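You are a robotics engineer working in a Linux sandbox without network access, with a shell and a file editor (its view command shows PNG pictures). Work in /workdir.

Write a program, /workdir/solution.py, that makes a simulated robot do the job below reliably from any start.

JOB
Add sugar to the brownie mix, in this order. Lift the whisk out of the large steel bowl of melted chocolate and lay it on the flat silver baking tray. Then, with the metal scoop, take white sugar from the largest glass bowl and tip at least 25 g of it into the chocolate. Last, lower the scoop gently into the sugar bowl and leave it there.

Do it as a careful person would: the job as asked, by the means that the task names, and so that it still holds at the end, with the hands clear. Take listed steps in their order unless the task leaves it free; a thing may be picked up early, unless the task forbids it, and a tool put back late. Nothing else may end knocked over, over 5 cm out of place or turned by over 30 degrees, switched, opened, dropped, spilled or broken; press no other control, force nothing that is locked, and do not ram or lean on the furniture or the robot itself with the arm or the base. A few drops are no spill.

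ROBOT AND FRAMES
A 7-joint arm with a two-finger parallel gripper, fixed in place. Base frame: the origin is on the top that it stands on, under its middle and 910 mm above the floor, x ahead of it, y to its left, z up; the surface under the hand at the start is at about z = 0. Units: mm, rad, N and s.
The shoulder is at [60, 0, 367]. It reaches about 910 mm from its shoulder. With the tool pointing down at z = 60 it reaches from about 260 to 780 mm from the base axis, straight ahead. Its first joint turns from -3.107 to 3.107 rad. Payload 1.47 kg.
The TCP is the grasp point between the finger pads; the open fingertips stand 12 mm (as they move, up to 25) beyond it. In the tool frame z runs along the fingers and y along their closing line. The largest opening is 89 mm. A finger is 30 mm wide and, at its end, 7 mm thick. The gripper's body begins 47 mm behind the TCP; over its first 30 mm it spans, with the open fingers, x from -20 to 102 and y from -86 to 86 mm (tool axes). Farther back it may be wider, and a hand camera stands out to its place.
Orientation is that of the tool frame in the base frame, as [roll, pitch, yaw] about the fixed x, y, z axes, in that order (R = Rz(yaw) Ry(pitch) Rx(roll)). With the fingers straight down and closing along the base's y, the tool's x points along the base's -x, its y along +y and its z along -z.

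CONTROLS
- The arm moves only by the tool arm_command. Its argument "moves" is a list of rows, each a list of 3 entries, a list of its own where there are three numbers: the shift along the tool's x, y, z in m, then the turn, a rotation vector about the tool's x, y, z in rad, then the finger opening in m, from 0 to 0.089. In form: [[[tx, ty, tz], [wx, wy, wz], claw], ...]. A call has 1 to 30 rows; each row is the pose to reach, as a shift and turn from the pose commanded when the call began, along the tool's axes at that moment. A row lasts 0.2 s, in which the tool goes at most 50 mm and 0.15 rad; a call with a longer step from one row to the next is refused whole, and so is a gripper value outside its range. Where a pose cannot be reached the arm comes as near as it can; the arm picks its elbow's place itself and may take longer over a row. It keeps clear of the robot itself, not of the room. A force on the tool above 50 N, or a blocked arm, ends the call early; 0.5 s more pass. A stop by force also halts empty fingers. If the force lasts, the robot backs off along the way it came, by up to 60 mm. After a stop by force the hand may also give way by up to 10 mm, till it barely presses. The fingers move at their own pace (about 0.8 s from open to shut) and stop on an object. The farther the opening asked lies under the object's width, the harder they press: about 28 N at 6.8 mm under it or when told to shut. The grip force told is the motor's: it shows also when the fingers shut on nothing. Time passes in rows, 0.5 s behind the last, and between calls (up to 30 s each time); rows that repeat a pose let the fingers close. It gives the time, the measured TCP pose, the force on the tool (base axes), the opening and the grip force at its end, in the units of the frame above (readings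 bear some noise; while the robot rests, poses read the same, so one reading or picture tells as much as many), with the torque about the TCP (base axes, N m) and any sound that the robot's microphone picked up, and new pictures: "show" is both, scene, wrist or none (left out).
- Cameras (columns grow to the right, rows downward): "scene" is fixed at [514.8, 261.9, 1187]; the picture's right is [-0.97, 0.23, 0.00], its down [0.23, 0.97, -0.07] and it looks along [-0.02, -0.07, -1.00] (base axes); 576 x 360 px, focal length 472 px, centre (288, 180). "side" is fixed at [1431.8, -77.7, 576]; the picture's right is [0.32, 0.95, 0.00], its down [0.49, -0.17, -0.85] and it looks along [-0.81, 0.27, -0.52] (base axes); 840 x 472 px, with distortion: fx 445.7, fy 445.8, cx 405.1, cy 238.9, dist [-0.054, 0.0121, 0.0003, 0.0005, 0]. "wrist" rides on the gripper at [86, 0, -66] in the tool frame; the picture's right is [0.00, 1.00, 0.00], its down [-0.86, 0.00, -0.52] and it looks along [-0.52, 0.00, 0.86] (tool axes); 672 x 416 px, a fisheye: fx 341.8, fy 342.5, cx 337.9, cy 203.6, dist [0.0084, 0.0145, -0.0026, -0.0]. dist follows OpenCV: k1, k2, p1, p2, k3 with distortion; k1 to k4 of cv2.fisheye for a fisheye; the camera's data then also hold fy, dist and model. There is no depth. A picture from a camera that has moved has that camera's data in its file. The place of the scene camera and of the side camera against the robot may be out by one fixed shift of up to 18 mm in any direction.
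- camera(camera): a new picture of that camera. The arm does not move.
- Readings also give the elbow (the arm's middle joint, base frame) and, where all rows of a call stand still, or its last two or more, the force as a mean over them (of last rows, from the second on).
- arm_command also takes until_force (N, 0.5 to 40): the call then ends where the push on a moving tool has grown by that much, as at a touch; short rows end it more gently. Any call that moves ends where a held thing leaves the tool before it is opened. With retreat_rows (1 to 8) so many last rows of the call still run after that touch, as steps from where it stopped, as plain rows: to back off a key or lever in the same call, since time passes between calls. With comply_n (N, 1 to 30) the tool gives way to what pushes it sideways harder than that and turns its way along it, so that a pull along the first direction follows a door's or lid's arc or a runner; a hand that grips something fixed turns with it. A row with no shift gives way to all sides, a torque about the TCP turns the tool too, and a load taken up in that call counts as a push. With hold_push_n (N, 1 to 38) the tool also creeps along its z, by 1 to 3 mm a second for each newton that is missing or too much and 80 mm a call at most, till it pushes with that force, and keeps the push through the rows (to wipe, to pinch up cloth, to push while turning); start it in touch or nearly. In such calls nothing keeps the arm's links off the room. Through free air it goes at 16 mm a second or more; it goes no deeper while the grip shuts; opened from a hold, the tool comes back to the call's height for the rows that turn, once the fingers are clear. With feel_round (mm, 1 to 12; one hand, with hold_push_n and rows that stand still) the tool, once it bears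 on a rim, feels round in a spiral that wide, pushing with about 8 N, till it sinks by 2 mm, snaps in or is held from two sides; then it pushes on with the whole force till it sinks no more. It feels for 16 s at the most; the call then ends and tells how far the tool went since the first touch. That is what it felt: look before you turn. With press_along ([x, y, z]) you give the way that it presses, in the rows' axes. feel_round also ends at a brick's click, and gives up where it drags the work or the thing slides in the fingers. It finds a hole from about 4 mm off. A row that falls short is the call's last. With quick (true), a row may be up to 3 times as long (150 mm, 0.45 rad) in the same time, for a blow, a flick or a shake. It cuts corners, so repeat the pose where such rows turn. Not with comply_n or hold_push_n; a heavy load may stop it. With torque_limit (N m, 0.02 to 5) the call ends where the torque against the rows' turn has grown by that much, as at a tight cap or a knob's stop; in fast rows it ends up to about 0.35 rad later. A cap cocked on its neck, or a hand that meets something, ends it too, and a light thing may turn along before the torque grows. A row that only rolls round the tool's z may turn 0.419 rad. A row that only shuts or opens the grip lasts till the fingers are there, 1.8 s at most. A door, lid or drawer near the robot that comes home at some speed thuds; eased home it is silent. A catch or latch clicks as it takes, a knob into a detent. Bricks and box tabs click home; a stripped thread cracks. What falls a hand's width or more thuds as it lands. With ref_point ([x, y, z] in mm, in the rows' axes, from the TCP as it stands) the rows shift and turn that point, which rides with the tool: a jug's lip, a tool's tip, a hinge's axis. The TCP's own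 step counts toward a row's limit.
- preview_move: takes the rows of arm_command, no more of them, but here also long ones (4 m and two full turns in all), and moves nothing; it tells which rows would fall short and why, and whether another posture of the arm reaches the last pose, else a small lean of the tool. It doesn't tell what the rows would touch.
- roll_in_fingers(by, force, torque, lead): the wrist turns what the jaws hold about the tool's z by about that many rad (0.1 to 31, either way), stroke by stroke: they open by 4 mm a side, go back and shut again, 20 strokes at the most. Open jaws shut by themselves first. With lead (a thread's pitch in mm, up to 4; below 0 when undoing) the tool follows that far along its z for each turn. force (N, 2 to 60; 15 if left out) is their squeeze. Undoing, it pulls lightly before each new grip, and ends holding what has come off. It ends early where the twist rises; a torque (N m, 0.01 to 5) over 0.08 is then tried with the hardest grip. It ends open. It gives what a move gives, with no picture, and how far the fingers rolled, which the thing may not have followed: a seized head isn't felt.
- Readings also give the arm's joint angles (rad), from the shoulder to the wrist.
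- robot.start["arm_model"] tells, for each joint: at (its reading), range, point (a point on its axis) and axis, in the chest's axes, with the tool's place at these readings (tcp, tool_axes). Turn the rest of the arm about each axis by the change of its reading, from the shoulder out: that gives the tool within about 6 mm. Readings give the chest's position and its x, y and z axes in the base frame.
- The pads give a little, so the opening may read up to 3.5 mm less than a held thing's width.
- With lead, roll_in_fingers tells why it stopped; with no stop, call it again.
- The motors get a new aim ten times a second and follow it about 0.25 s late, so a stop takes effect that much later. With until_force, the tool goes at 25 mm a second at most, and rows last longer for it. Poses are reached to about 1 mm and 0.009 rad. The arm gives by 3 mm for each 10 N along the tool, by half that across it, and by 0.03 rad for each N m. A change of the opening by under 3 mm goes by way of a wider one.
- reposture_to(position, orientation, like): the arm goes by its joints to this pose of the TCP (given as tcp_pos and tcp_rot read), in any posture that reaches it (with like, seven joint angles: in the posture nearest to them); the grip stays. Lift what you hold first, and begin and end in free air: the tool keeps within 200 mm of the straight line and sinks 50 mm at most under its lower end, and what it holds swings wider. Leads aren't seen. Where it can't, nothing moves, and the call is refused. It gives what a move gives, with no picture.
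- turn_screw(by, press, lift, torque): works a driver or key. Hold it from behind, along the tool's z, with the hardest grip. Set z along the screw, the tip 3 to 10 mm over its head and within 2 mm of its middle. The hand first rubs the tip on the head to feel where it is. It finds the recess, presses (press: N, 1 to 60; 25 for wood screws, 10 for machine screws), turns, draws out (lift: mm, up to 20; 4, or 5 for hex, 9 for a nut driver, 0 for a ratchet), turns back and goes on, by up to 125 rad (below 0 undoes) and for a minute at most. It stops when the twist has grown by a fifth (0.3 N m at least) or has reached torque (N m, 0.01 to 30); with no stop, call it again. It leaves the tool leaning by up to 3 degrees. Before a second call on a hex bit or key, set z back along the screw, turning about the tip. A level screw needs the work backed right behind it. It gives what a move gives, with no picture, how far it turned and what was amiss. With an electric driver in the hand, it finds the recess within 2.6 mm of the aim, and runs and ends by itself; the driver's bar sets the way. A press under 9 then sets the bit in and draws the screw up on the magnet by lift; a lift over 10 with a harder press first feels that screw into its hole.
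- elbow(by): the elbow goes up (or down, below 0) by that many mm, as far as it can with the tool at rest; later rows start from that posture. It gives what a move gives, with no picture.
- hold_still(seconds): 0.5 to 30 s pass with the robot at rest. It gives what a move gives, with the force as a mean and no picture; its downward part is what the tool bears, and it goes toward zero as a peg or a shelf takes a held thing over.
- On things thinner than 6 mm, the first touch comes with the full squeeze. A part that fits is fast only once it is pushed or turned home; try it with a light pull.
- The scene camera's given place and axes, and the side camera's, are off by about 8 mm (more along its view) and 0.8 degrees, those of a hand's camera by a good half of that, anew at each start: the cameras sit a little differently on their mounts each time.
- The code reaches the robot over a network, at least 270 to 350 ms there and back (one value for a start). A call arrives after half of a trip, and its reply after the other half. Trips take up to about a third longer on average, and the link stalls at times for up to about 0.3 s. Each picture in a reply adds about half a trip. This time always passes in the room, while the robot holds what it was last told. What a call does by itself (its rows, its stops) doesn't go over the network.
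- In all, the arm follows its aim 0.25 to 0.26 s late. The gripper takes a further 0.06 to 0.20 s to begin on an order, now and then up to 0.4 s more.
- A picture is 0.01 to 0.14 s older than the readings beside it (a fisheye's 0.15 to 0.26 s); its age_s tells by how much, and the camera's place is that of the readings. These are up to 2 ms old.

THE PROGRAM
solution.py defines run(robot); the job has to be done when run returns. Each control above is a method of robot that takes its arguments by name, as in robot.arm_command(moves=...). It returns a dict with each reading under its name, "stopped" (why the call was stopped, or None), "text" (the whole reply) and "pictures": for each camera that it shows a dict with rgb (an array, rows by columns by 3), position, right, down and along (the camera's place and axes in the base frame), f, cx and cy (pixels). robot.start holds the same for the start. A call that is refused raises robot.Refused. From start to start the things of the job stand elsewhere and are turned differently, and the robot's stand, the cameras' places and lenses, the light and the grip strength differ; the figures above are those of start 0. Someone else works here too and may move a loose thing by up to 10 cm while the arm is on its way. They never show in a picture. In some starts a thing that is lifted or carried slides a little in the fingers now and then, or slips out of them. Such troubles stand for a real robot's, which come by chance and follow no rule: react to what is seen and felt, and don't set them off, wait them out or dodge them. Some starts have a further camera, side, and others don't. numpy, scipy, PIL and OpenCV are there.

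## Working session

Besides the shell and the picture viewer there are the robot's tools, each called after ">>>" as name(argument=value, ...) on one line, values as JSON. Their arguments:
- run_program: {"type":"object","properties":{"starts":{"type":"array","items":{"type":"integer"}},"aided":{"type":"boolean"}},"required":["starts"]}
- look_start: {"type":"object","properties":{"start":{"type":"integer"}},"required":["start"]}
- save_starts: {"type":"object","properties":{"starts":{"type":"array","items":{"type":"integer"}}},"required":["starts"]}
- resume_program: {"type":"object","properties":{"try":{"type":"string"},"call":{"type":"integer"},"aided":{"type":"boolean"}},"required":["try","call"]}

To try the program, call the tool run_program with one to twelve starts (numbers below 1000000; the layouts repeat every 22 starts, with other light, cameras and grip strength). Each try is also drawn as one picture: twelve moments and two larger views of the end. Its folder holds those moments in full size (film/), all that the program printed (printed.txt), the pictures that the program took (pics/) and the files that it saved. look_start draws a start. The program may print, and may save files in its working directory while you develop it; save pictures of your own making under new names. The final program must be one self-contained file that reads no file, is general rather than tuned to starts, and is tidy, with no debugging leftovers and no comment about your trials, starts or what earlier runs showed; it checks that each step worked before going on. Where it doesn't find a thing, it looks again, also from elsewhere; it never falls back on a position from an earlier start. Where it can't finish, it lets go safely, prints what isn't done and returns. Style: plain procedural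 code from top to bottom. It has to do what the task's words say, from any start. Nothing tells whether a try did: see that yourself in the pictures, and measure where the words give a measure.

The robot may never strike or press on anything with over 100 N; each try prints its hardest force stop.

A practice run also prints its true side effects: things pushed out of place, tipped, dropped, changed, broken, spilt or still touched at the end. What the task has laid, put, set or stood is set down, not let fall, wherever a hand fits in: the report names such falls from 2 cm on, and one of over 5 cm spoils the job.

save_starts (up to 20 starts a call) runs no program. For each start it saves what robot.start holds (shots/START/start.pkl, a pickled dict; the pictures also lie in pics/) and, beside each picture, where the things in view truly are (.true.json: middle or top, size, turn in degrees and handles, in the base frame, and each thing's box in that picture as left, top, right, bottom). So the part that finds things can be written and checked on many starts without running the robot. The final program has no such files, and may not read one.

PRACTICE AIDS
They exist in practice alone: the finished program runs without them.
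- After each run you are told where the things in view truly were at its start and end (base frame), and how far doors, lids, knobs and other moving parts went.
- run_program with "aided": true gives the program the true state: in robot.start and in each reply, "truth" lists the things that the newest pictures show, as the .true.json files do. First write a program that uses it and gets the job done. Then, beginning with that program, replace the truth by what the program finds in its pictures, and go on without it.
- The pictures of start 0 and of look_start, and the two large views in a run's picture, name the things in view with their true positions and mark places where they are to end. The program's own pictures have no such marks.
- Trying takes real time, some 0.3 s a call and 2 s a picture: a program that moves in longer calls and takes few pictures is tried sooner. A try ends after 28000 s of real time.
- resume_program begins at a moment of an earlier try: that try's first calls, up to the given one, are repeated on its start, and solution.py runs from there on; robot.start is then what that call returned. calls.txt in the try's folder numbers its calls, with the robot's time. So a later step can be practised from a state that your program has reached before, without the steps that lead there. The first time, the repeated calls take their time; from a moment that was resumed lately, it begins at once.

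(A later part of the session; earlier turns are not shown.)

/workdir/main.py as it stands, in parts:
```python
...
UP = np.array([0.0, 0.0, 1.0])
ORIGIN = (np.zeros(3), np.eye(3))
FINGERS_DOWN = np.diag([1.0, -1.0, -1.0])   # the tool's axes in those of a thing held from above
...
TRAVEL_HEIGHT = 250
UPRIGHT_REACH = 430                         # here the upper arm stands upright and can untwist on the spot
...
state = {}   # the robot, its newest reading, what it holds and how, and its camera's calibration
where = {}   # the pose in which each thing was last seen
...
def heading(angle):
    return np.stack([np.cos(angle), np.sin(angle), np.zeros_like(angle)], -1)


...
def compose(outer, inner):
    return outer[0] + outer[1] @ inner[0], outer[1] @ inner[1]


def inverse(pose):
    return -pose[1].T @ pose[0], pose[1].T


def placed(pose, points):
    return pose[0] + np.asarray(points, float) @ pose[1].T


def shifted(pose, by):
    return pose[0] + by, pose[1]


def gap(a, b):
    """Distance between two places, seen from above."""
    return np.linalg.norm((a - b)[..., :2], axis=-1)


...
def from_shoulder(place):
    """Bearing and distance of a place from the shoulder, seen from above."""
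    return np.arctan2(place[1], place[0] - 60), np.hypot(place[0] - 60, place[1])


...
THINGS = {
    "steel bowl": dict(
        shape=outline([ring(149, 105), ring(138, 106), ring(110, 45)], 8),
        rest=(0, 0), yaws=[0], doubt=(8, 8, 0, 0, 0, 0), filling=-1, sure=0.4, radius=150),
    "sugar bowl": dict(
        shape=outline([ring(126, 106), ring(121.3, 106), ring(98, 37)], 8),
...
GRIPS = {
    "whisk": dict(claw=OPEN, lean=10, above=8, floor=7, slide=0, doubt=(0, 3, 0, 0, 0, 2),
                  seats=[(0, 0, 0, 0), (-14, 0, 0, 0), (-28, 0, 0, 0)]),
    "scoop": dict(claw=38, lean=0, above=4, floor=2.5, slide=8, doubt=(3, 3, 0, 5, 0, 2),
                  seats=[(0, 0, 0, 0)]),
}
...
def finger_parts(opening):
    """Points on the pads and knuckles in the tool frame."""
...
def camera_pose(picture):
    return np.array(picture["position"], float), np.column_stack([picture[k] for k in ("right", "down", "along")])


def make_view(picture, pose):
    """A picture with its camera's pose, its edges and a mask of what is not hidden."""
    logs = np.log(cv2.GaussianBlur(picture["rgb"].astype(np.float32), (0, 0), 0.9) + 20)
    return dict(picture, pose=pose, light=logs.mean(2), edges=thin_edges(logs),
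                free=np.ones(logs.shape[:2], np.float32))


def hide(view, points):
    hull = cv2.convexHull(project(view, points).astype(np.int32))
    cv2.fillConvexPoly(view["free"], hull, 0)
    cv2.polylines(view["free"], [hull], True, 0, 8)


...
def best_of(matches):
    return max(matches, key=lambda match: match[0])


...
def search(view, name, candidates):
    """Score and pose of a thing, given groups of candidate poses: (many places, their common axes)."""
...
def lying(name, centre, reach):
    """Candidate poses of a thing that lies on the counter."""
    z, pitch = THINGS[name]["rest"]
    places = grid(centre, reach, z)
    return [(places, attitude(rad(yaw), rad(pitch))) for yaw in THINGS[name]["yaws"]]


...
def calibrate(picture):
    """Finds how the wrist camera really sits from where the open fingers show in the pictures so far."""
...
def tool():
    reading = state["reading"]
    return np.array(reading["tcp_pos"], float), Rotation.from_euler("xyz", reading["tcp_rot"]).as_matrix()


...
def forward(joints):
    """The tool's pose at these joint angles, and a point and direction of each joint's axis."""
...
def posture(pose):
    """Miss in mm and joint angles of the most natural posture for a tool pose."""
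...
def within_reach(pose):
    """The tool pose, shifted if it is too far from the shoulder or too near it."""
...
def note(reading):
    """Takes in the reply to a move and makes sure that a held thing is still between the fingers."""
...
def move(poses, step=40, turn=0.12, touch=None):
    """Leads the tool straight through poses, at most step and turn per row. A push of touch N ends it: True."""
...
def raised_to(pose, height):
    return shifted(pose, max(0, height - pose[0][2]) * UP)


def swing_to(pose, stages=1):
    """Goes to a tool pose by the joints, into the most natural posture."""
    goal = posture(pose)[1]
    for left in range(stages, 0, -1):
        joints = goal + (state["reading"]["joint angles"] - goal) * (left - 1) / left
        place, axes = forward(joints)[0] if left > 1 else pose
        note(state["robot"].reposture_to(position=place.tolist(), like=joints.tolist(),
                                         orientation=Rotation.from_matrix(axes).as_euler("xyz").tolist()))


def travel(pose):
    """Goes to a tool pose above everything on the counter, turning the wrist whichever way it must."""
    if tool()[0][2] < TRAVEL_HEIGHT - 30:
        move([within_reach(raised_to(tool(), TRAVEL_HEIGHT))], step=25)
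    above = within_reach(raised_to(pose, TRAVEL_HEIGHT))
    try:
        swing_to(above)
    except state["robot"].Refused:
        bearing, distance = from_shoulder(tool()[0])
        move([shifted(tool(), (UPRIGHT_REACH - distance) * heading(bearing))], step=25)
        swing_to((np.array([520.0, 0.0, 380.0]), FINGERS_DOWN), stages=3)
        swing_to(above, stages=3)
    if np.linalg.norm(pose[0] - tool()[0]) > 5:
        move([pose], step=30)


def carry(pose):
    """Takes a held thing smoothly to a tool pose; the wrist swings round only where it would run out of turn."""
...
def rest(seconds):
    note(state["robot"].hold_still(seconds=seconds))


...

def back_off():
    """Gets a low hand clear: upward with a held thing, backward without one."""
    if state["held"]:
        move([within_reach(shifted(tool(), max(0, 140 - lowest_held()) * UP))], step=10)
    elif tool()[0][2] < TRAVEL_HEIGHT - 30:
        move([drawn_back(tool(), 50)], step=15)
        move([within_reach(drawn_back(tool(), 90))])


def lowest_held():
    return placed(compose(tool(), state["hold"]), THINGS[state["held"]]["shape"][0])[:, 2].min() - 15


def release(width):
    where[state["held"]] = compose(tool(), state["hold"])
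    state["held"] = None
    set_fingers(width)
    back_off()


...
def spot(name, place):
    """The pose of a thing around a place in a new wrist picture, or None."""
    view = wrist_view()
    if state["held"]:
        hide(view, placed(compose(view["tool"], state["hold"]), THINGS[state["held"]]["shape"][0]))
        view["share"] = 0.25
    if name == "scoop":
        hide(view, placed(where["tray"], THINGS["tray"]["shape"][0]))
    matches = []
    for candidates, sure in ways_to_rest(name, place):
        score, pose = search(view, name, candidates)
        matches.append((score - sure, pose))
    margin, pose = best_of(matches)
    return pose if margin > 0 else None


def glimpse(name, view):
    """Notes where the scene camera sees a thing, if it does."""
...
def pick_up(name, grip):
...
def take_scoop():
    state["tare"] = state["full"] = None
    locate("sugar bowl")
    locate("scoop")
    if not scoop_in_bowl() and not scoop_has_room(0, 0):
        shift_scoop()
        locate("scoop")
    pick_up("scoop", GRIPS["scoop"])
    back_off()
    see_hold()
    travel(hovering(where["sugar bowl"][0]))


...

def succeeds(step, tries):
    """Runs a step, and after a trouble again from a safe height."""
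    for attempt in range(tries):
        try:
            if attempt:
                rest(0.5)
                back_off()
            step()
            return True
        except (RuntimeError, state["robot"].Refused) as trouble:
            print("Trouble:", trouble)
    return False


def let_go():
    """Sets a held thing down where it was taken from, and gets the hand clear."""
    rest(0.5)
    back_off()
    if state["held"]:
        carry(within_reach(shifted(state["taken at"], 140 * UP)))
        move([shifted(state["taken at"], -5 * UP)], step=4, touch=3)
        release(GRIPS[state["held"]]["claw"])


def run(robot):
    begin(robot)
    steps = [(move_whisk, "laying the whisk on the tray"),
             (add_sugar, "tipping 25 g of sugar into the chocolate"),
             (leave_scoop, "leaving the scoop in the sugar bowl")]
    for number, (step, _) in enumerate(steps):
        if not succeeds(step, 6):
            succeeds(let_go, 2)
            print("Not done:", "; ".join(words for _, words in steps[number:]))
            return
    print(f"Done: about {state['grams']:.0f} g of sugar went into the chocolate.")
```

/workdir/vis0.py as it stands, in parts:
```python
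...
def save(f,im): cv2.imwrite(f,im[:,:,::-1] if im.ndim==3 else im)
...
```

View /workdir/a.png

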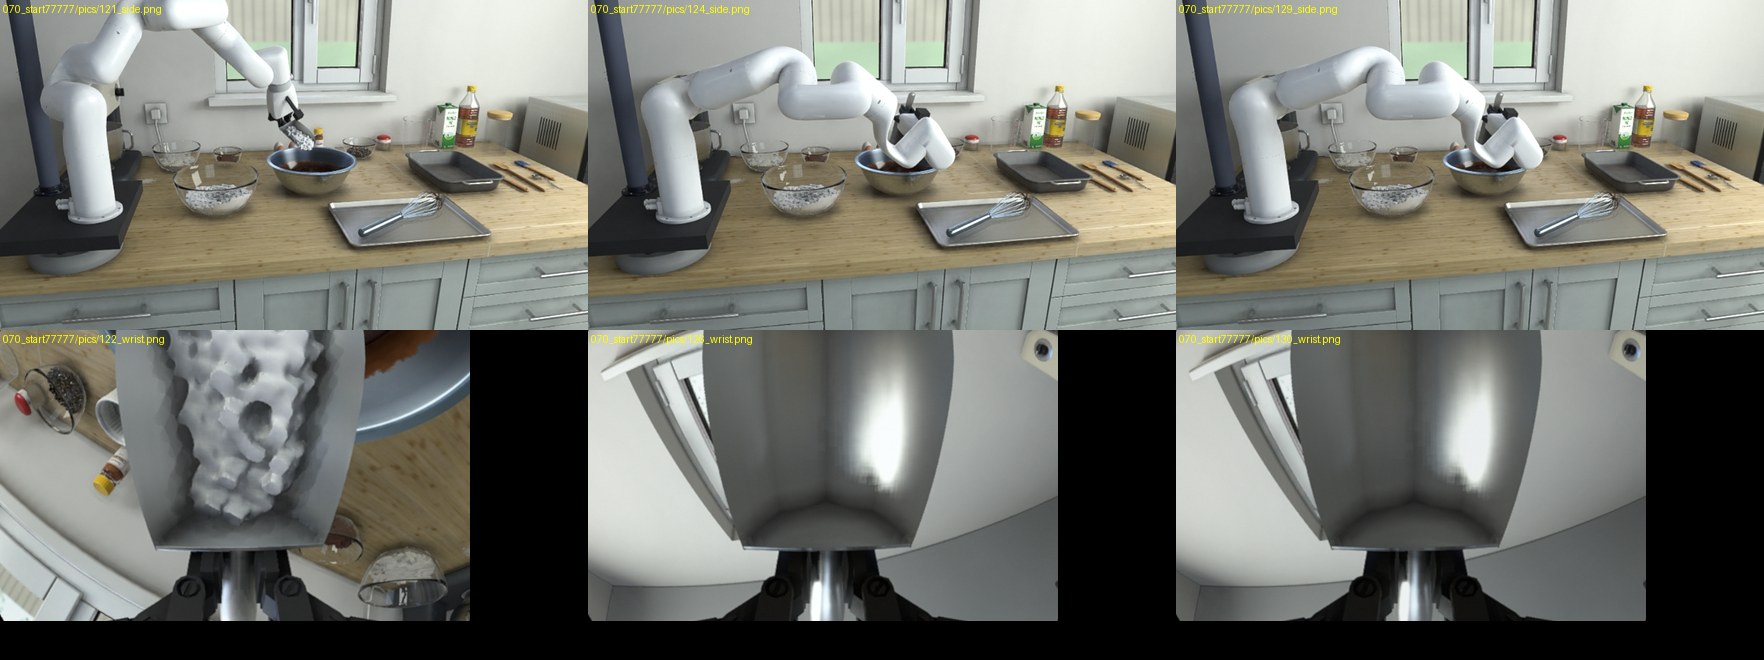

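```bash
cd /workdir; python3 - <<'E'
s = open('main.py').read()
def rep(a, b):
    global s
    assert s.count(a) == 1, a
    s = s.replace(a, b)
rep('''def swing_to(pose, stages=1):
    """Goes to a tool pose by the joints, into the most natural posture."""
    goal = posture(pose)[1]
    for left in range(stages, 0, -1):
        joints = goal + (state["reading"]["joint angles"] - goal) * (left - 1) / left
        place, axes = forward(joints)[0] if left > 1 else pose
        note(state["robot"].reposture_to(position=place.tolist(), like=joints.tolist(),
                                         orientation=Rotation.from_matrix(axes).as_euler("xyz").tolist()))
''', '''def swing(pose, joints):
    """Goes to a tool pose by the joints, into a posture like the given one. Tells whether there was a way."""
    try:
        note(state["robot"].reposture_to(position=pose[0].tolist(), like=joints.tolist(),
                                         orientation=Rotation.from_matrix(pose[1]).as_euler("xyz").tolist()))
    except state["robot"].Refused:
        return False
    return True


def swing_in_stages(pose):
    """Goes to a tool pose in the most natural posture, each time as far as the arm finds a way."""
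    goal = posture(pose)[1]
    for _ in range(10):
        if swing(pose, goal):
            return
        now = np.array(state["reading"]["joint angles"])
        stages = [now + share * (goal - now) for share in (0.5, 0.33, 0.25, 0.15, 0.08)]
        if not any(swing(forward(joints)[0], joints) for joints in stages):
            break
    raise RuntimeError("the arm finds no way out of its posture")
''')
rep('''    try:
        swing_to(above)
    except state["robot"].Refused:
        bearing, distance = from_shoulder(tool()[0])
        move([shifted(tool(), (UPRIGHT_REACH - distance) * heading(bearing))], step=25)
        swing_to((np.array([520.0, 0.0, 380.0]), FINGERS_DOWN), stages=3)
        swing_to(above, stages=3)
''', '''    if not swing(above, posture(above)[1]):
        bearing, distance = from_shoulder(tool()[0])
        move([shifted(tool(), (UPRIGHT_REACH - distance) * heading(bearing))], step=25)
        swing_in_stages((np.array([520.0, 0.0, 380.0]), FINGERS_DOWN))
        swing_in_stages(above)
''')
rep('''def back_off():
    """Gets a low hand clear: upward with a held thing, backward without one."""
    if state["held"]:
        move([within_reach(shifted(tool(), max(0, 140 - lowest_held()) * UP))], step=10)
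''', '''def back_off(step=10):
    """Gets a low hand clear: upward with a held thing, backward without one."""
    if state["held"]:
        move([within_reach(shifted(tool(), max(0, 140 - lowest_held()) * UP))], step=step)
''')
rep('''    pick_up("scoop", GRIPS["scoop"])
    back_off()
''', '''    pick_up("scoop", GRIPS["scoop"])
    back_off(step=25)   # long rows pass the wrist's straight position without turning it over
''')
rep('''def succeeds(step, tries):
    """Runs a step, and after a trouble again from a safe height."""
    for attempt in range(tries):
        try:
            if attempt:
                rest(0.5)
                back_off()
''', '''def recover():
    """Gets the hand clear after a trouble, and a twisted arm back into its natural posture."""
    rest(0.5)
    back_off()
    if state["held"] and abs(state["reading"]["joint angles"][2]) > 0.7:
        travel(within_reach(raised_to(tool(), TRAVEL_HEIGHT)))


def succeeds(step, tries):
    """Runs a step, and after a trouble again from a safe height."""
    for attempt in range(tries):
        try:
            if attempt:
                recover()
''')
rep('''def let_go():
    """Sets a held thing down where it was taken from, and gets the hand clear."""
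    rest(0.5)
    back_off()
    if state["held"]:
        carry(within_reach(shifted(state["taken at"], 140 * UP)))
        move([shifted(state["taken at"], -5 * UP)], step=4, touch=3)
        release(GRIPS[state["held"]]["claw"])
''', '''def put_back():
    """Sets a held thing down where it was taken from, and gets the hand clear."""
    recover()
    if state["held"]:
        carry(within_reach(shifted(state["taken at"], 140 * UP)))
        move([shifted(state["taken at"], -5 * UP)], step=4, touch=3)
        release(GRIPS[state["held"]]["claw"])


def put_down():
    """Sets a held thing down on whatever is right below it."""
    if state["held"]:
        move([shifted(tool(), -(lowest_held() + 20) * UP)], step=4, touch=3)
        release(GRIPS[state["held"]]["claw"])
''')
rep('''            succeeds(let_go, 2)
''', '''            if not succeeds(put_back, 2):
                succeeds(put_down, 1)
''')
open('main.py', 'w').write(s)
E
grep -n "swing_to\|let_go" main.py; awk 'length>120' main.py; python3 -m pyflakes main.py 2>&1 | head -5; cp main.py solution.py
cat > t26.py <<'E'
import json, glob, pickle
from PIL import Image
from main import *
def load(f):
    p = json.load(open(f[:-4] + '.json')); p['rgb'] = np.array(Image.open(f).convert('RGB')); return p
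s=1007; run='runs/063_start1007'
state['random'] = np.random.default_rng(0)
st = pickle.load(open(f'shots/{s%22}/start.pkl', 'rb')); state['reading'] = st
state['mount'] = compose(inverse(tool()), camera_pose(st['pictures']['wrist']))
d = {x['name']: x for x in json.load(open(glob.glob(f'shots/{s % 22}/pics/*scene*.true.json')[0]))['things']}
bowl = np.r_[d['large glass bowl of sugar']['centre'][:2], 0.]
files = sorted(glob.glob(run + '/pics/*wrist.png'))
state['mount error'], state['finger pictures'] = ORIGIN, [load(files[0])['rgb']]
for f in files[1:4]: calibrate(load(f))
last=None
for f in files[18:]:
    p = load(f)
    pos=np.array(p['position'])
    if last is not None and np.linalg.norm(pos-last)<3: continue
    last=pos
    if pos[2]>330: continue
    view = make_view(p, compose(camera_pose(p), state['mount error']))
    view['tool'] = compose(camera_pose(p), inverse(state['mount']))
    for part in finger_parts(17.5): hide(view, placed(view['tool'], part))
    held=compose(view["tool"], (np.array([0,0,4.]),FINGERS_DOWN))
    hide(view, placed(held, THINGS['scoop']["shape"][0])); view['share']=.25
    place=placed(held,[63,0,0])
    sc,pose=search(view,'sugar bowl',lying('sugar bowl',place,120))
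    print(f[-13:-10], 'off %.0f score %.2f err %.0f' % (gap(place,bowl), sc, gap(pose[0],bowl)), end=' | ')
E
timeout 100 python3 t26.py
```

```text
python3.13: No module named pyflakes
070 off 6 score 0.38 err 2 | 080 off 105 score 0.19 err 247 | 084 off 96 score 0.38 err 4 | 089 off 3 score 0.38 err 3 | 094 off 100 score 0.21 err 147 | 098 off 101 score 0.35 err 6 | 103 off 347 score 0.17 err 420 | 107 off 408 score 0.16 err 451 | 112 off 310 score 0.17 err 371 | 117 off 5 score 0.35 err 2 | 122 off 98 score 0.21 err 147 | 126 off 100 score 0.36 err 4 | 131 off 426 score 0.32 err 396 | 135 off 340 score 0.37 err 428 | 139 off 438 score 0.33 err 396 | 145 off 4 score 0.32 err 1 | 150 off 100 score 0.21 err 146 | 154 off 101 score 0.36 err 5 | 158 off 60 score 0.43 err 3 | 167 off 2 score 0.38 err 2 | 170 off 409 score 0.32 err 427 | 175 off 410 score 0.29 err 434 | 185 off 409 score 0.30 err 434 | 187 off 1 score 0.36 err 1 | 191 off 2 score 0.39 err 2 | 193 off 1 score 0.39 err 3 | 198 off 99 score 0.38 err 2 | 202 off 101 score 0.36 err 1 | 207 off 2 score 0.33 err 1 | 211 off 101 score 0.33 err 3 | 215 off 99 score 0.37 err 1 | 220 off 347 score 0.16 err 373 | 224 off 408 score 0.16 err 451 | 228 off 309 score 0.16 err 370 | 233 off 3 score 0.39 err 3 | 237 off 99 score 0.21 err 148 | 241 off 100 score 0.39 err 1 | 246 off 426 score 0.30 err 435 | 250 off 340 score 0.35 err 431 | 254 off 431 score 0.31 err 418 | 259 off 3 score 0.34 err 3 | 263 off 100 score 0.35 err 3 | 267 off 101 score 0.39 err 1 | 271 off 59 score 0.40 err 4 | 279 off 48 score 0.25 err 77 | 
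```

```bash
cd /workdir; python3 - <<'E'
s = open('main.py').read()
a='''    margin, pose = best_of(matches)
    return pose if margin > 0 else None
'''
b='''    margin, pose = best_of(matches)
    if state["held"] and gap(pose[0], where[name][0]) < 15:
        margin += 0.1   # a held tool hides much, so less will do right where the thing was last seen
    return pose if margin > 0 else None
'''
assert s.count(a)==1
open('main.py','w').write(s.replace(a,b))
E
awk 'length>120' main.py; python3 -c "import main" && cp main.py solution.py && cp main.py main_v6.py; grep -n 'locate(.*, ' main.py
```

```text
647:def locate(name, go_over=look_down):
771:    locate("tray", lambda place: carry(whisk_over_tray(place, 165, 0)))
875:    locate("sugar bowl", hover)
916:    locate("steel bowl", hover)
```

>>> run_program(starts=[123456,2003,3116,4229,6342,7455,8568,10681,11794,12907,14020,15133])

```text
start 123456: the program ran to its end; ended at 240 s after 93 calls; force stops 0; side effects: none; picture: runs/071_start123456/film.png
truly, at the start (base frame, mm): steel balloon whisk middle [648.0, 279.0, 90.0], turned 140.0 degrees; baking sheet top [802.0, 30.0, 4.0], turned 0.0 degrees; flour scoop middle [331.0, -36.0, 21.0], turned -52.0 degrees; large glass bowl of sugar middle [272.0, 243.0, 53.0], turned -93.0 degrees; large steel mixing bowl middle [597.0, 333.0, 53.0], turned 0.0 degrees; sugar bowl top [272.0, 243.0, 5.0], turned -93.0 degrees
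truly, at the end (base frame, mm): steel balloon whisk middle [803.0, 29.0, 29.0], turned 26.0 degrees; baking sheet top [802.0, 30.0, 4.0], turned 0.0 degrees; flour scoop middle [246.0, 270.0, 77.0], turned 138.0 degrees; large glass bowl of sugar middle [272.0, 243.0, 53.0], turned -93.0 degrees; large steel mixing bowl middle [597.0, 333.0, 53.0], turned 0.0 degrees; sugar bowl top [272.0, 243.0, 5.0], turned -93.0 degrees; small glass bowl of cocoa middle [327.0, 635.0, 28.0], turned 0.0 degrees; glass bowl of flour middle [132.0, 620.0, 43.0], turned 0.0 degrees
truly, parts that move: right bench cupboard door turns from 0 (shut) to 108 (open) degrees: 0 at the start, 0 to 0 on the way, 0 at the end; top left bench unit drawer slides from 0 (shut) to 475 (open) mm: 0 at the start, 0 to 0 on the way, 0 at the end; left bench cupboard door turns from 0 (shut) to 108 (open) degrees: 0 at the start, 0 to 0 on the way, 0 at the end; stand mixer beater turns from 0 (shut) to 180 (open) degrees: 0 at the start, 0 to 0 on the way, 0 at the end; stand mixer head turns from 0 (shut) to 50 (open) degrees: -0 at the start, -0 to -0 on the way, -0 at the end
Done: about 56 g of sugar went into the chocolate.

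start 2003: the program ran to its end; ended at 239 s after 93 calls; force stops 0; side effects: none; picture: runs/071_start2003/film.png
truly, at the start (base frame, mm): steel balloon whisk middle [650.0, 279.0, 90.0], turned 140.0 degrees; baking sheet top [804.0, 30.0, 4.0], turned 0.0 degrees; flour scoop middle [471.0, -27.0, 21.0], turned 37.0 degrees; large glass bowl of sugar middle [271.0, 246.0, 53.0], turned -89.0 degrees; large steel mixing bowl middle [599.0, 333.0, 53.0], turned 0.0 degrees; sugar bowl top [271.0, 246.0, 5.0], turned -89.0 degrees
truly, at the end (base frame, mm): steel balloon whisk middle [796.0, 28.0, 29.0], turned 26.0 degrees; baking sheet top [804.0, 30.0, 4.0], turned 0.0 degrees; flour scoop middle [246.0, 275.0, 79.0], turned 140.0 degrees; large glass bowl of sugar middle [271.0, 246.0, 53.0], turned -89.0 degrees; large steel mixing bowl middle [599.0, 333.0, 53.0], turned 0.0 degrees; sugar bowl top [271.0, 246.0, 5.0], turned -89.0 degrees; glass bowl of flour middle [134.0, 620.0, 43.0], turned 0.0 degrees; small glass bowl of cocoa middle [329.0, 635.0, 28.0], turned 0.0 degrees
truly, parts that move: left bench cupboard door turns from 0 (shut) to 108 (open) degrees: 0 at the start, 0 to 0 on the way, 0 at the end; stand mixer beater turns from 0 (shut) to 180 (open) degrees: 0 at the start, 0 to 0 on the way, 0 at the end; top left bench unit drawer slides from 0 (shut) to 475 (open) mm: 0 at the start, 0 to 0 on the way, 0 at the end; stand mixer head turns from 0 (shut) to 50 (open) degrees: -0 at the start, -0 to -0 on the way, -0 at the end
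Done: about 52 g of sugar went into the chocolate.

start 3116: the program ran to its end; ended at 247 s after 93 calls; force stops 0; side effects: none; picture: runs/071_start3116/film.png
truly, at the start (base frame, mm): steel balloon whisk middle [648.0, 279.0, 90.0], turned 140.0 degrees; baking sheet top [802.0, 30.0, 4.0], turned 0.0 degrees; flour scoop middle [331.0, -36.0, 21.0], turned -52.0 degrees; large glass bowl of sugar middle [272.0, 243.0, 53.0], turned -93.0 degrees; large steel mixing bowl middle [597.0, 333.0, 53.0], turned 0.0 degrees; sugar bowl top [272.0, 243.0, 5.0], turned -93.0 degrees
truly, at the end (base frame, mm): steel balloon whisk middle [801.0, 32.0, 29.0], turned 26.0 degrees; baking sheet top [802.0, 30.0, 4.0], turned 0.0 degrees; flour scoop middle [248.0, 273.0, 78.0], turned 139.0 degrees; large glass bowl of sugar middle [272.0, 243.0, 53.0], turned -93.0 degrees; large steel mixing bowl middle [597.0, 333.0, 53.0], turned 0.0 degrees; sugar bowl top [272.0, 243.0, 5.0], turned -93.0 degrees; glass bowl of flour middle [132.0, 620.0, 43.0], turned 0.0 degrees; small glass bowl of cocoa middle [327.0, 635.0, 28.0], turned 0.0 degrees
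truly, parts that move: right bench cupboard door turns from 0 (shut) to 108 (open) degrees: 0 at the start, 0 to 0 on the way, 0 at the end; top left bench unit drawer slides from 0 (shut) to 475 (open) mm: 0 at the start, 0 to 0 on the way, 0 at the end; left bench cupboard door turns from 0 (shut) to 108 (open) degrees: 0 at the start, 0 to 0 on the way, 0 at the end; stand mixer beater turns from 0 (shut) to 180 (open) degrees: 0 at the start, 0 to 0 on the way, 0 at the end; stand mixer head turns from 0 (shut) to 50 (open) degrees: -0 at the start, -0 to -0 on the way, -0 at the end
Done: about 62 g of sugar went into the chocolate.

start 4229: the program ran to its end; ended at 251 s after 94 calls; force stops 0; side effects: none; picture: runs/071_start4229/film.png
truly, at the start (base frame, mm): steel balloon whisk middle [696.0, 230.0, 90.0], turned 140.0 degrees; baking sheet top [850.0, -19.0, 4.0], turned 0.0 degrees; flour scoop middle [400.0, -2.0, 21.0], turned -1.0 degrees; large glass bowl of sugar middle [284.0, 262.0, 53.0], turned 65.0 degrees; large steel mixing bowl middle [645.0, 284.0, 53.0], turned 0.0 degrees; sugar bowl top [284.0, 262.0, 5.0], turned 65.0 degrees
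truly, at the end (base frame, mm): steel balloon whisk middle [848.0, -19.0, 29.0], turned 26.0 degrees; baking sheet top [850.0, -19.0, 4.0], turned 0.0 degrees; flour scoop middle [256.0, 288.0, 78.0], turned 139.0 degrees; large glass bowl of sugar middle [284.0, 262.0, 53.0], turned 65.0 degrees; large steel mixing bowl middle [645.0, 284.0, 53.0], turned 0.0 degrees; sugar bowl top [284.0, 262.0, 5.0], turned 65.0 degrees; glass bowl of flour middle [180.0, 571.0, 43.0], turned 0.0 degrees; small glass bowl of cocoa middle [375.0, 586.0, 28.0], turned 0.0 degrees
truly, parts that move: right bench cupboard door turns from 0 (shut) to 108 (open) degrees: 0 at the start, 0 to 0 on the way, 0 at the end; left bench cupboard door turns from 0 (shut) to 108 (open) degrees: 0 at the start, 0 to 0 on the way, 0 at the end; top left bench unit drawer slides from 0 (shut) to 475 (open) mm: 0 at the start, 0 to 0 on the way, 0 at the end; stand mixer beater turns from 0 (shut) to 180 (open) degrees: 0 at the start, 0 to 0 on the way, 0 at the end; stand mixer head turns from 0 (shut) to 50 (open) degrees: -0 at the start, -0 to -0 on the way, -0 at the end
Done: about 76 g of sugar went into the chocolate.

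start 6342: the program ran to its end; ended at 247 s after 95 calls; force stops 0; side effects: none; picture: runs/071_start6342/film.png
truly, at the start (base frame, mm): steel balloon whisk middle [696.0, 302.0, 90.0], turned 140.0 degrees; baking sheet top [850.0, 53.0, 4.0], turned 0.0 degrees; flour scoop middle [449.0, 62.0, 21.0], turned 27.0 degrees; large glass bowl of sugar middle [292.0, 325.0, 53.0], turned 8.0 degrees; large steel mixing bowl middle [645.0, 356.0, 53.0], turned 0.0 degrees; sugar bowl top [292.0, 325.0, 5.0], turned 8.0 degrees
truly, at the end (base frame, mm): steel balloon whisk middle [856.0, 56.0, 29.0], turned 26.0 degrees; baking sheet top [850.0, 53.0, 4.0], turned 0.0 degrees; flour scoop middle [265.0, 347.0, 77.0], turned 144.0 degrees; large glass bowl of sugar middle [292.0, 325.0, 53.0], turned 8.0 degrees; large steel mixing bowl middle [645.0, 356.0, 53.0], turned 0.0 degrees; sugar bowl top [292.0, 325.0, 5.0], turned 8.0 degrees; glass bowl of flour middle [180.0, 643.0, 43.0], turned 0.0 degrees; small glass bowl of cocoa middle [375.0, 658.0, 28.0], turned 0.0 degrees; stand mixer beater middle [-120.0, 535.0, 131.0], turned to 0.0 degrees (shut 0.0, open 180.0); mixer bowl middle [-102.0, 535.0, 116.0], turned 0.0 degrees; stand mixer head middle [-120.0, 616.0, 286.0], turned to -0.0 degrees (shut 0.0, open 50.0); stand mixer plug middle [65.0, 788.0, 180.0], turned 0.0 degrees; egg middle [560.0, 631.0, 39.0], turned -1.0 degrees
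truly, parts that move: right bench cupboard door turns from 0 (shut) to 108 (open) degrees: 0 at the start, 0 to 0 on the way, 0 at the end; stand mixer beater turns from 0 (shut) to 180 (open) degrees: 0 at the start, 0 to 0 on the way, 0 at the end; stand mixer head turns from 0 (shut) to 50 (open) degrees: -0 at the start, -0 to -0 on the way, -0 at the end; top left bench unit drawer slides from 0 (shut) to 475 (open) mm: 0 at the start, 0 to 0 on the way, 0 at the end; kitchen scale tare button slides from 0 (shut) to 2 (open) mm: -0 at the start, -0 to -0 on the way, -0 at the end
Done: about 61 g of sugar went into the chocolate.

start 7455: the program ran to its end; ended at 263 s after 104 calls; force stops 0; side effects: none; picture: runs/071_start7455/film.png
truly, at the start (base frame, mm): steel balloon whisk middle [704.0, 279.0, 90.0], turned 140.0 degrees; baking sheet top [858.0, 30.0, 4.0], turned 0.0 degrees; flour scoop middle [495.0, 28.0, 21.0], turned 31.0 degrees; large glass bowl of sugar middle [307.0, 304.0, 53.0], turned -67.0 degrees; large steel mixing bowl middle [653.0, 333.0, 53.0], turned 0.0 degrees; sugar bowl top [307.0, 304.0, 5.0], turned -67.0 degrees; stand mixer head middle [-70.0, 616.0, 286.0], turned to -0.0 degrees (shut 0.0, open 50.0); stand mixer speed dial middle [3.0, 690.0, 288.0], turned to 0.0 degrees (shut 0.0, open 120.0)
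truly, at the end (base frame, mm): steel balloon whisk middle [860.0, 22.0, 28.0], turned 24.0 degrees; baking sheet top [858.0, 30.0, 4.0], turned 0.0 degrees; flour scoop middle [279.0, 332.0, 78.0], turned 140.0 degrees; large glass bowl of sugar middle [307.0, 304.0, 53.0], turned -67.0 degrees; large steel mixing bowl middle [653.0, 333.0, 53.0], turned 0.0 degrees; sugar bowl top [307.0, 304.0, 5.0], turned -67.0 degrees; glass bowl of flour middle [188.0, 620.0, 43.0], turned 0.0 degrees; small glass bowl of cocoa middle [383.0, 635.0, 28.0], turned 0.0 degrees; stand mixer beater middle [-70.0, 535.0, 131.0], turned to 0.0 degrees (shut 0.0, open 180.0); mixer bowl middle [-52.0, 535.0, 116.0], turned 0.0 degrees
truly, parts that move: stand mixer head turns from 0 (shut) to 50 (open) degrees: -0 at the start, -0 to -0 on the way, -0 at the end; stand mixer speed dial turns from 0 (shut) to 120 (open) degrees: 0 at the start, 0 to 0 on the way, 0 at the end; right bench cupboard door turns from 0 (shut) to 108 (open) degrees: 0 at the start, 0 to 0 on the way, 0 at the end; left bench cupboard door turns from 0 (shut) to 108 (open) degrees: 0 at the start, 0 to 0 on the way, 0 at the end; stand mixer beater turns from 0 (shut) to 180 (open) degrees: 0 at the start, 0 to 0 on the way, 0 at the end; top left bench unit drawer slides from 0 (shut) to 475 (open) mm: 0 at the start, 0 to 0 on the way, 0 at the end; kitchen scale tare button slides from 0 (shut) to 2 (open) mm: -0 at the start, -0 to -0 on the way, -0 at the end
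Done: about 63 g of sugar went into the chocolate.

start 8568: the program ran to its end; ended at 258 s after 109 calls; force stops 0; side effects: none; picture: runs/071_start8568/film.png
truly, at the start (base frame, mm): steel balloon whisk middle [696.0, 248.0, 90.0], turned 140.0 degrees; baking sheet top [850.0, -1.0, 4.0], turned 0.0 degrees; flour scoop middle [403.0, 70.0, 21.0], turned -177.0 degrees; large glass bowl of sugar middle [288.0, 269.0, 53.0], turned 90.0 degrees; large steel mixing bowl middle [645.0, 302.0, 53.0], turned 0.0 degrees; sugar bowl top [288.0, 269.0, 5.0], turned 90.0 degrees; glass bowl of flour middle [180.0, 589.0, 43.0], turned 0.0 degrees
truly, at the end (base frame, mm): steel balloon whisk middle [849.0, -1.0, 29.0], turned 25.0 degrees; baking sheet top [850.0, -1.0, 4.0], turned 0.0 degrees; flour scoop middle [264.0, 298.0, 78.0], turned 140.0 degrees; large glass bowl of sugar middle [288.0, 269.0, 53.0], turned 90.0 degrees; large steel mixing bowl middle [645.0, 302.0, 53.0], turned 0.0 degrees; sugar bowl top [288.0, 269.0, 5.0], turned 90.0 degrees; glass bowl of flour middle [180.0, 589.0, 43.0], turned 0.0 degrees; small glass bowl of cocoa middle [375.0, 604.0, 28.0], turned 0.0 degrees; stand mixer beater middle [-120.0, 535.0, 131.0], turned to 0.0 degrees (shut 0.0, open 180.0); mixer bowl middle [-102.0, 535.0, 116.0], turned 0.0 degrees
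truly, parts that move: right bench cupboard door turns from 0 (shut) to 108 (open) degrees: 0 at the start, 0 to 0 on the way, 0 at the end; top left bench unit drawer slides from 0 (shut) to 475 (open) mm: 0 at the start, 0 to 0 on the way, 0 at the end; left bench cupboard door turns from 0 (shut) to 108 (open) degrees: 0 at the start, 0 to 0 on the way, 0 at the end; stand mixer beater turns from 0 (shut) to 180 (open) degrees: 0 at the start, 0 to 0 on the way, 0 at the end; stand mixer head turns from 0 (shut) to 50 (open) degrees: -0 at the start, -0 to -0 on the way, -0 at the end; stand mixer speed dial turns from 0 (shut) to 120 (open) degrees: 0 at the start, 0 to 0 on the way, 0 at the end; kitchen scale tare button slides from 0 (shut) to 2 (open) mm: -0 at the start, -0 to -0 on the way, -0 at the end
Trouble: the scoop is no longer where it was
Done: about 55 g of sugar went into the chocolate.

start 10681: the program ran to its end; ended at 270 s after 109 calls; force stops 0; side effects: none; picture: runs/071_start10681/film.png
truly, at the start (base frame, mm): steel balloon whisk middle [746.0, 200.0, 90.0], turned 140.0 degrees; baking sheet top [900.0, -49.0, 4.0], turned 0.0 degrees; flour scoop middle [520.0, -92.0, 21.0], turned 8.0 degrees; large glass bowl of sugar middle [310.0, 184.0, 53.0], turned -55.0 degrees; large steel mixing bowl middle [695.0, 254.0, 53.0], turned 0.0 degrees; sugar bowl top [310.0, 184.0, 5.0], turned -55.0 degrees; stand mixer speed dial middle [3.0, 640.0, 288.0], turned to 0.0 degrees (shut 0.0, open 120.0); glass bowl of flour middle [230.0, 541.0, 43.0], turned 0.0 degrees; stand mixer head middle [-70.0, 566.0, 286.0], turned to -0.0 degrees (shut 0.0, open 50.0); stand mixer plug middle [115.0, 738.0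, 180.0], turned 0.0 degrees; small glass bowl of cocoa middle [425.0, 556.0, 28.0], turned 0.0 degrees; stand mixer beater middle [-70.0, 485.0, 131.0], turned to 0.0 degrees (shut 0.0, open 180.0); mixer bowl middle [-52.0, 485.0, 116.0], turned 0.0 degrees
truly, at the end (base frame, mm): steel balloon whisk middle [897.0, -48.0, 29.0], turned 25.0 degrees; baking sheet top [900.0, -49.0, 4.0], turned 0.0 degrees; flour scoop middle [290.0, 215.0, 78.0], turned 127.0 degrees; large glass bowl of sugar middle [310.0, 184.0, 53.0], turned -55.0 degrees; large steel mixing bowl middle [695.0, 254.0, 53.0], turned 0.0 degrees; sugar bowl top [310.0, 184.0, 5.0], turned -55.0 degrees; glass bowl of flour middle [230.0, 541.0, 43.0], turned 0.0 degrees; small glass bowl of cocoa middle [425.0, 556.0, 28.0], turned 0.0 degrees
truly, parts that move: stand mixer speed dial turns from 0 (shut) to 120 (open) degrees: 0 at the start, 0 to 0 on the way, 0 at the end; stand mixer head turns from 0 (shut) to 50 (open) degrees: -0 at the start, -0 to -0 on the way, -0 at the end; stand mixer beater turns from 0 (shut) to 180 (open) degrees: 0 at the start, 0 to 0 on the way, 0 at the end; right bench cupboard door turns from 0 (shut) to 108 (open) degrees: 0 at the start, 0 to 0 on the way, 0 at the end; left bench cupboard door turns from 0 (shut) to 108 (open) degrees: 0 at the start, 0 to 0 on the way, 0 at the end; top left bench unit drawer slides from 0 (shut) to 475 (open) mm: 0 at the start, 0 to 0 on the way, 0 at the end; second left bench unit drawer slides from 0 (shut) to 475 (open) mm: 0 at the start, 0 to 0 on the way, 0 at the end
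Trouble: the scoop is no longer where it was
Done: about 51 g of sugar went into the chocolate.

start 11794: the program ran to its end; ended at 241 s after 93 calls; force stops 0; side effects: none; picture: runs/071_start11794/film.png
truly, at the start (base frame, mm): steel balloon whisk middle [643.0, 279.0, 90.0], turned 140.0 degrees; baking sheet top [797.0, 30.0, 4.0], turned 0.0 degrees; flour scoop middle [432.0, -20.0, 21.0], turned 5.0 degrees; large glass bowl of sugar middle [297.0, 230.0, 53.0], turned 0.0 degrees; large steel mixing bowl middle [592.0, 333.0, 53.0], turned 0.0 degrees; sugar bowl top [297.0, 230.0, 5.0], turned 0.0 degrees; glass bowl of flour middle [127.0, 620.0, 43.0], turned 0.0 degrees; small glass bowl of cocoa middle [322.0, 635.0, 28.0], turned 0.0 degrees; stand mixer plug middle [65.0, 788.0, 180.0], turned 0.0 degrees; stand mixer beater middle [-120.0, 535.0, 131.0], turned to 0.0 degrees (shut 0.0, open 180.0); mixer bowl middle [-102.0, 535.0, 116.0], turned 0.0 degrees
truly, at the end (base frame, mm): steel balloon whisk middle [799.0, 31.0, 29.0], turned 26.0 degrees; baking sheet top [797.0, 30.0, 4.0], turned 0.0 degrees; flour scoop middle [276.0, 261.0, 78.0], turned 133.0 degrees; large glass bowl of sugar middle [297.0, 230.0, 53.0], turned 0.0 degrees; large steel mixing bowl middle [592.0, 333.0, 53.0], turned 0.0 degrees; sugar bowl top [297.0, 230.0, 5.0], turned 0.0 degrees; small glass bowl of cocoa middle [322.0, 635.0, 28.0], turned 0.0 degrees; glass bowl of flour middle [127.0, 620.0, 43.0], turned 0.0 degrees
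truly, parts that move: stand mixer beater turns from 0 (shut) to 180 (open) degrees: 0 at the start, 0 to 0 on the way, 0 at the end
Done: about 55 g of sugar went into the chocolate.

start 12907: the program ran to its end; ended at 242 s after 93 calls; force stops 0; side effects: none; picture: runs/071_start12907/film.png
truly, at the start (base frame, mm): steel balloon whisk middle [696.0, 245.0, 90.0], turned 140.0 degrees; baking sheet top [845.0, -66.0, 4.0], turned 2.0 degrees; flour scoop middle [373.0, 3.0, 21.0], turned -179.0 degrees; large glass bowl of sugar middle [329.0, 269.0, 53.0], turned 177.0 degrees; large steel mixing bowl middle [645.0, 299.0, 53.0], turned 0.0 degrees; sugar bowl top [329.0, 269.0, 5.0], turned 177.0 degrees; small glass bowl of cocoa middle [375.0, 601.0, 28.0], turned 0.0 degrees; egg middle [560.0, 581.0, 39.0], turned -1.0 degrees; glass bowl of flour middle [180.0, 586.0, 43.0], turned 0.0 degrees
truly, at the end (base frame, mm): steel balloon whisk middle [842.0, -69.0, 29.0], turned 28.0 degrees; baking sheet top [845.0, -66.0, 4.0], turned 2.0 degrees; flour scoop middle [306.0, 298.0, 78.0], turned 134.0 degrees; large glass bowl of sugar middle [329.0, 269.0, 53.0], turned 177.0 degrees; large steel mixing bowl middle [645.0, 299.0, 53.0], turned 0.0 degrees; sugar bowl top [329.0, 269.0, 5.0], turned 177.0 degrees; small glass bowl of cocoa middle [375.0, 601.0, 28.0], turned 0.0 degrees; glass bowl of flour middle [180.0, 586.0, 43.0], turned 0.0 degrees; egg middle [560.0, 581.0, 39.0], turned -1.0 degrees; egg middle [620.0, 581.0, 39.0], turned 1.0 degrees
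truly, parts that move: right bench cupboard door turns from 0 (shut) to 108 (open) degrees: 0 at the start, 0 to 0 on the way, 0 at the end; top left bench unit drawer slides from 0 (shut) to 475 (open) mm: 0 at the start, 0 to 0 on the way, 0 at the end; second left bench unit drawer slides from 0 (shut) to 475 (open) mm: 0 at the start, 0 to 0 on the way, 0 at the end; stand mixer beater turns from 0 (shut) to 180 (open) degrees: 0 at the start, 0 to 0 on the way, 0 at the end; stand mixer speed dial turns from 0 (shut) to 120 (open) degrees: 0 at the start, 0 to 0 on the way, 0 at the end; stand mixer head turns from 0 (shut) to 50 (open) degrees: -0 at the start, -0 to -0 on the way, -0 at the end
Done: about 51 g of sugar went into the chocolate.

start 14020: the program ran to its end; ended at 285 s after 112 calls; force stops 0; side effects: none; picture: runs/071_start14020/film.png
truly, at the start (base frame, mm): steel balloon whisk middle [696.0, 302.0, 90.0], turned 140.0 degrees; baking sheet top [850.0, 53.0, 4.0], turned 0.0 degrees; flour scoop middle [449.0, 62.0, 21.0], turned 27.0 degrees; large glass bowl of sugar middle [292.0, 325.0, 53.0], turned 8.0 degrees; large steel mixing bowl middle [645.0, 356.0, 53.0], turned 0.0 degrees; sugar bowl top [292.0, 325.0, 5.0], turned 8.0 degrees
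truly, at the end (base frame, mm): steel balloon whisk middle [845.0, 52.0, 28.0], turned 26.0 degrees; baking sheet top [850.0, 53.0, 4.0], turned 0.0 degrees; flour scoop middle [261.0, 349.0, 79.0], turned 145.0 degrees; large glass bowl of sugar middle [292.0, 325.0, 53.0], turned 8.0 degrees; large steel mixing bowl middle [645.0, 356.0, 53.0], turned 0.0 degrees; sugar bowl top [292.0, 325.0, 5.0], turned 8.0 degrees; glass bowl of flour middle [180.0, 643.0, 43.0], turned 0.0 degrees; small glass bowl of cocoa middle [375.0, 658.0, 28.0], turned 0.0 degrees; egg middle [560.0, 631.0, 39.0], turned -1.0 degrees; stand mixer beater middle [-120.0, 535.0, 131.0], turned to 0.0 degrees (shut 0.0, open 180.0); mixer bowl middle [-102.0, 535.0, 116.0], turned 0.0 degrees
truly, parts that move: stand mixer beater turns from 0 (shut) to 180 (open) degrees: 0 at the start, 0 to 0 on the way, 0 at the end; stand mixer speed dial turns from 0 (shut) to 120 (open) degrees: 0 at the start, 0 to 0 on the way, 0 at the end; stand mixer head turns from 0 (shut) to 50 (open) degrees: -0 at the start, -0 to -0 on the way, -0 at the end; kitchen scale tare button slides from 0 (shut) to 2 (open) mm: -0 at the start, -0 to -0 on the way, -0 at the end
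Trouble: the whisk is not in the fingers
Done: about 56 g of sugar went into the chocolate.

start 15133: the program ran to its end; ended at 246 s after 93 calls; force stops 0; side effects: none; picture: runs/071_start15133/film.png
truly, at the start (base frame, mm): steel balloon whisk middle [704.0, 279.0, 90.0], turned 140.0 degrees; baking sheet top [858.0, 30.0, 4.0], turned 0.0 degrees; flour scoop middle [495.0, 28.0, 21.0], turned 31.0 degrees; large glass bowl of sugar middle [307.0, 304.0, 53.0], turned -67.0 degrees; large steel mixing bowl middle [653.0, 333.0, 53.0], turned 0.0 degrees; sugar bowl top [307.0, 304.0, 5.0], turned -67.0 degrees
truly, at the end (base frame, mm): steel balloon whisk middle [856.0, 19.0, 28.0], turned 23.0 degrees; baking sheet top [858.0, 30.0, 4.0], turned 0.0 degrees; flour scoop middle [278.0, 331.0, 79.0], turned 140.0 degrees; large glass bowl of sugar middle [307.0, 304.0, 53.0], turned -67.0 degrees; large steel mixing bowl middle [653.0, 333.0, 53.0], turned 0.0 degrees; sugar bowl top [307.0, 304.0, 5.0], turned -67.0 degrees; glass bowl of flour middle [188.0, 620.0, 43.0], turned 0.0 degrees; small glass bowl of cocoa middle [383.0, 635.0, 28.0], turned 0.0 degrees; stand mixer beater middle [-70.0, 535.0, 131.0], turned to 0.0 degrees (shut 0.0, open 180.0); mixer bowl middle [-52.0, 535.0, 116.0], turned 0.0 degrees
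truly, parts that move: right bench cupboard door turns from 0 (shut) to 108 (open) degrees: 0 at the start, 0 to 0 on the way, 0 at the end; left bench cupboard door turns from 0 (shut) to 108 (open) degrees: 0 at the start, 0 to 0 on the way, 0 at the end; stand mixer beater turns from 0 (shut) to 180 (open) degrees: 0 at the start, 0 to 0 on the way, 0 at the end; stand mixer head turns from 0 (shut) to 50 (open) degrees: -0 at the start, -0 to -0 on the way, -0 at the end; stand mixer speed dial turns from 0 (shut) to 120 (open) degrees: 0 at the start, 0 to 0 on the way, 0 at the end; top left bench unit drawer slides from 0 (shut) to 475 (open) mm: 0 at the start, 0 to 0 on the way, 0 at the end; kitchen scale tare button slides from 0 (shut) to 2 (open) mm: -0 at the start, -0 to -0 on the way, -0 at the end
Done: about 69 g of sugar went into the chocolate.
```

```bash
cd /workdir; cmp main.py solution.py && echo same; python3 - <<'E'
from PIL import Image, ImageDraw
ss=[123456, 2003, 3116, 4229, 6342, 7455, 8568, 10681, 11794, 12907, 14020, 15133]
M=Image.new('RGB',(4*440,3*400))
for k,s in enumerate(ss):
    i=Image.open(f'runs/071_start{s}/film.png').convert('RGB').crop((130,600,570,1000)); ImageDraw.Draw(i).text((3,3),str(s),fill=(255,0,0))
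    M.paste(i,((k%4)*440,(k//4)*400))
M.save('a.png')
E
```

```text
same
```

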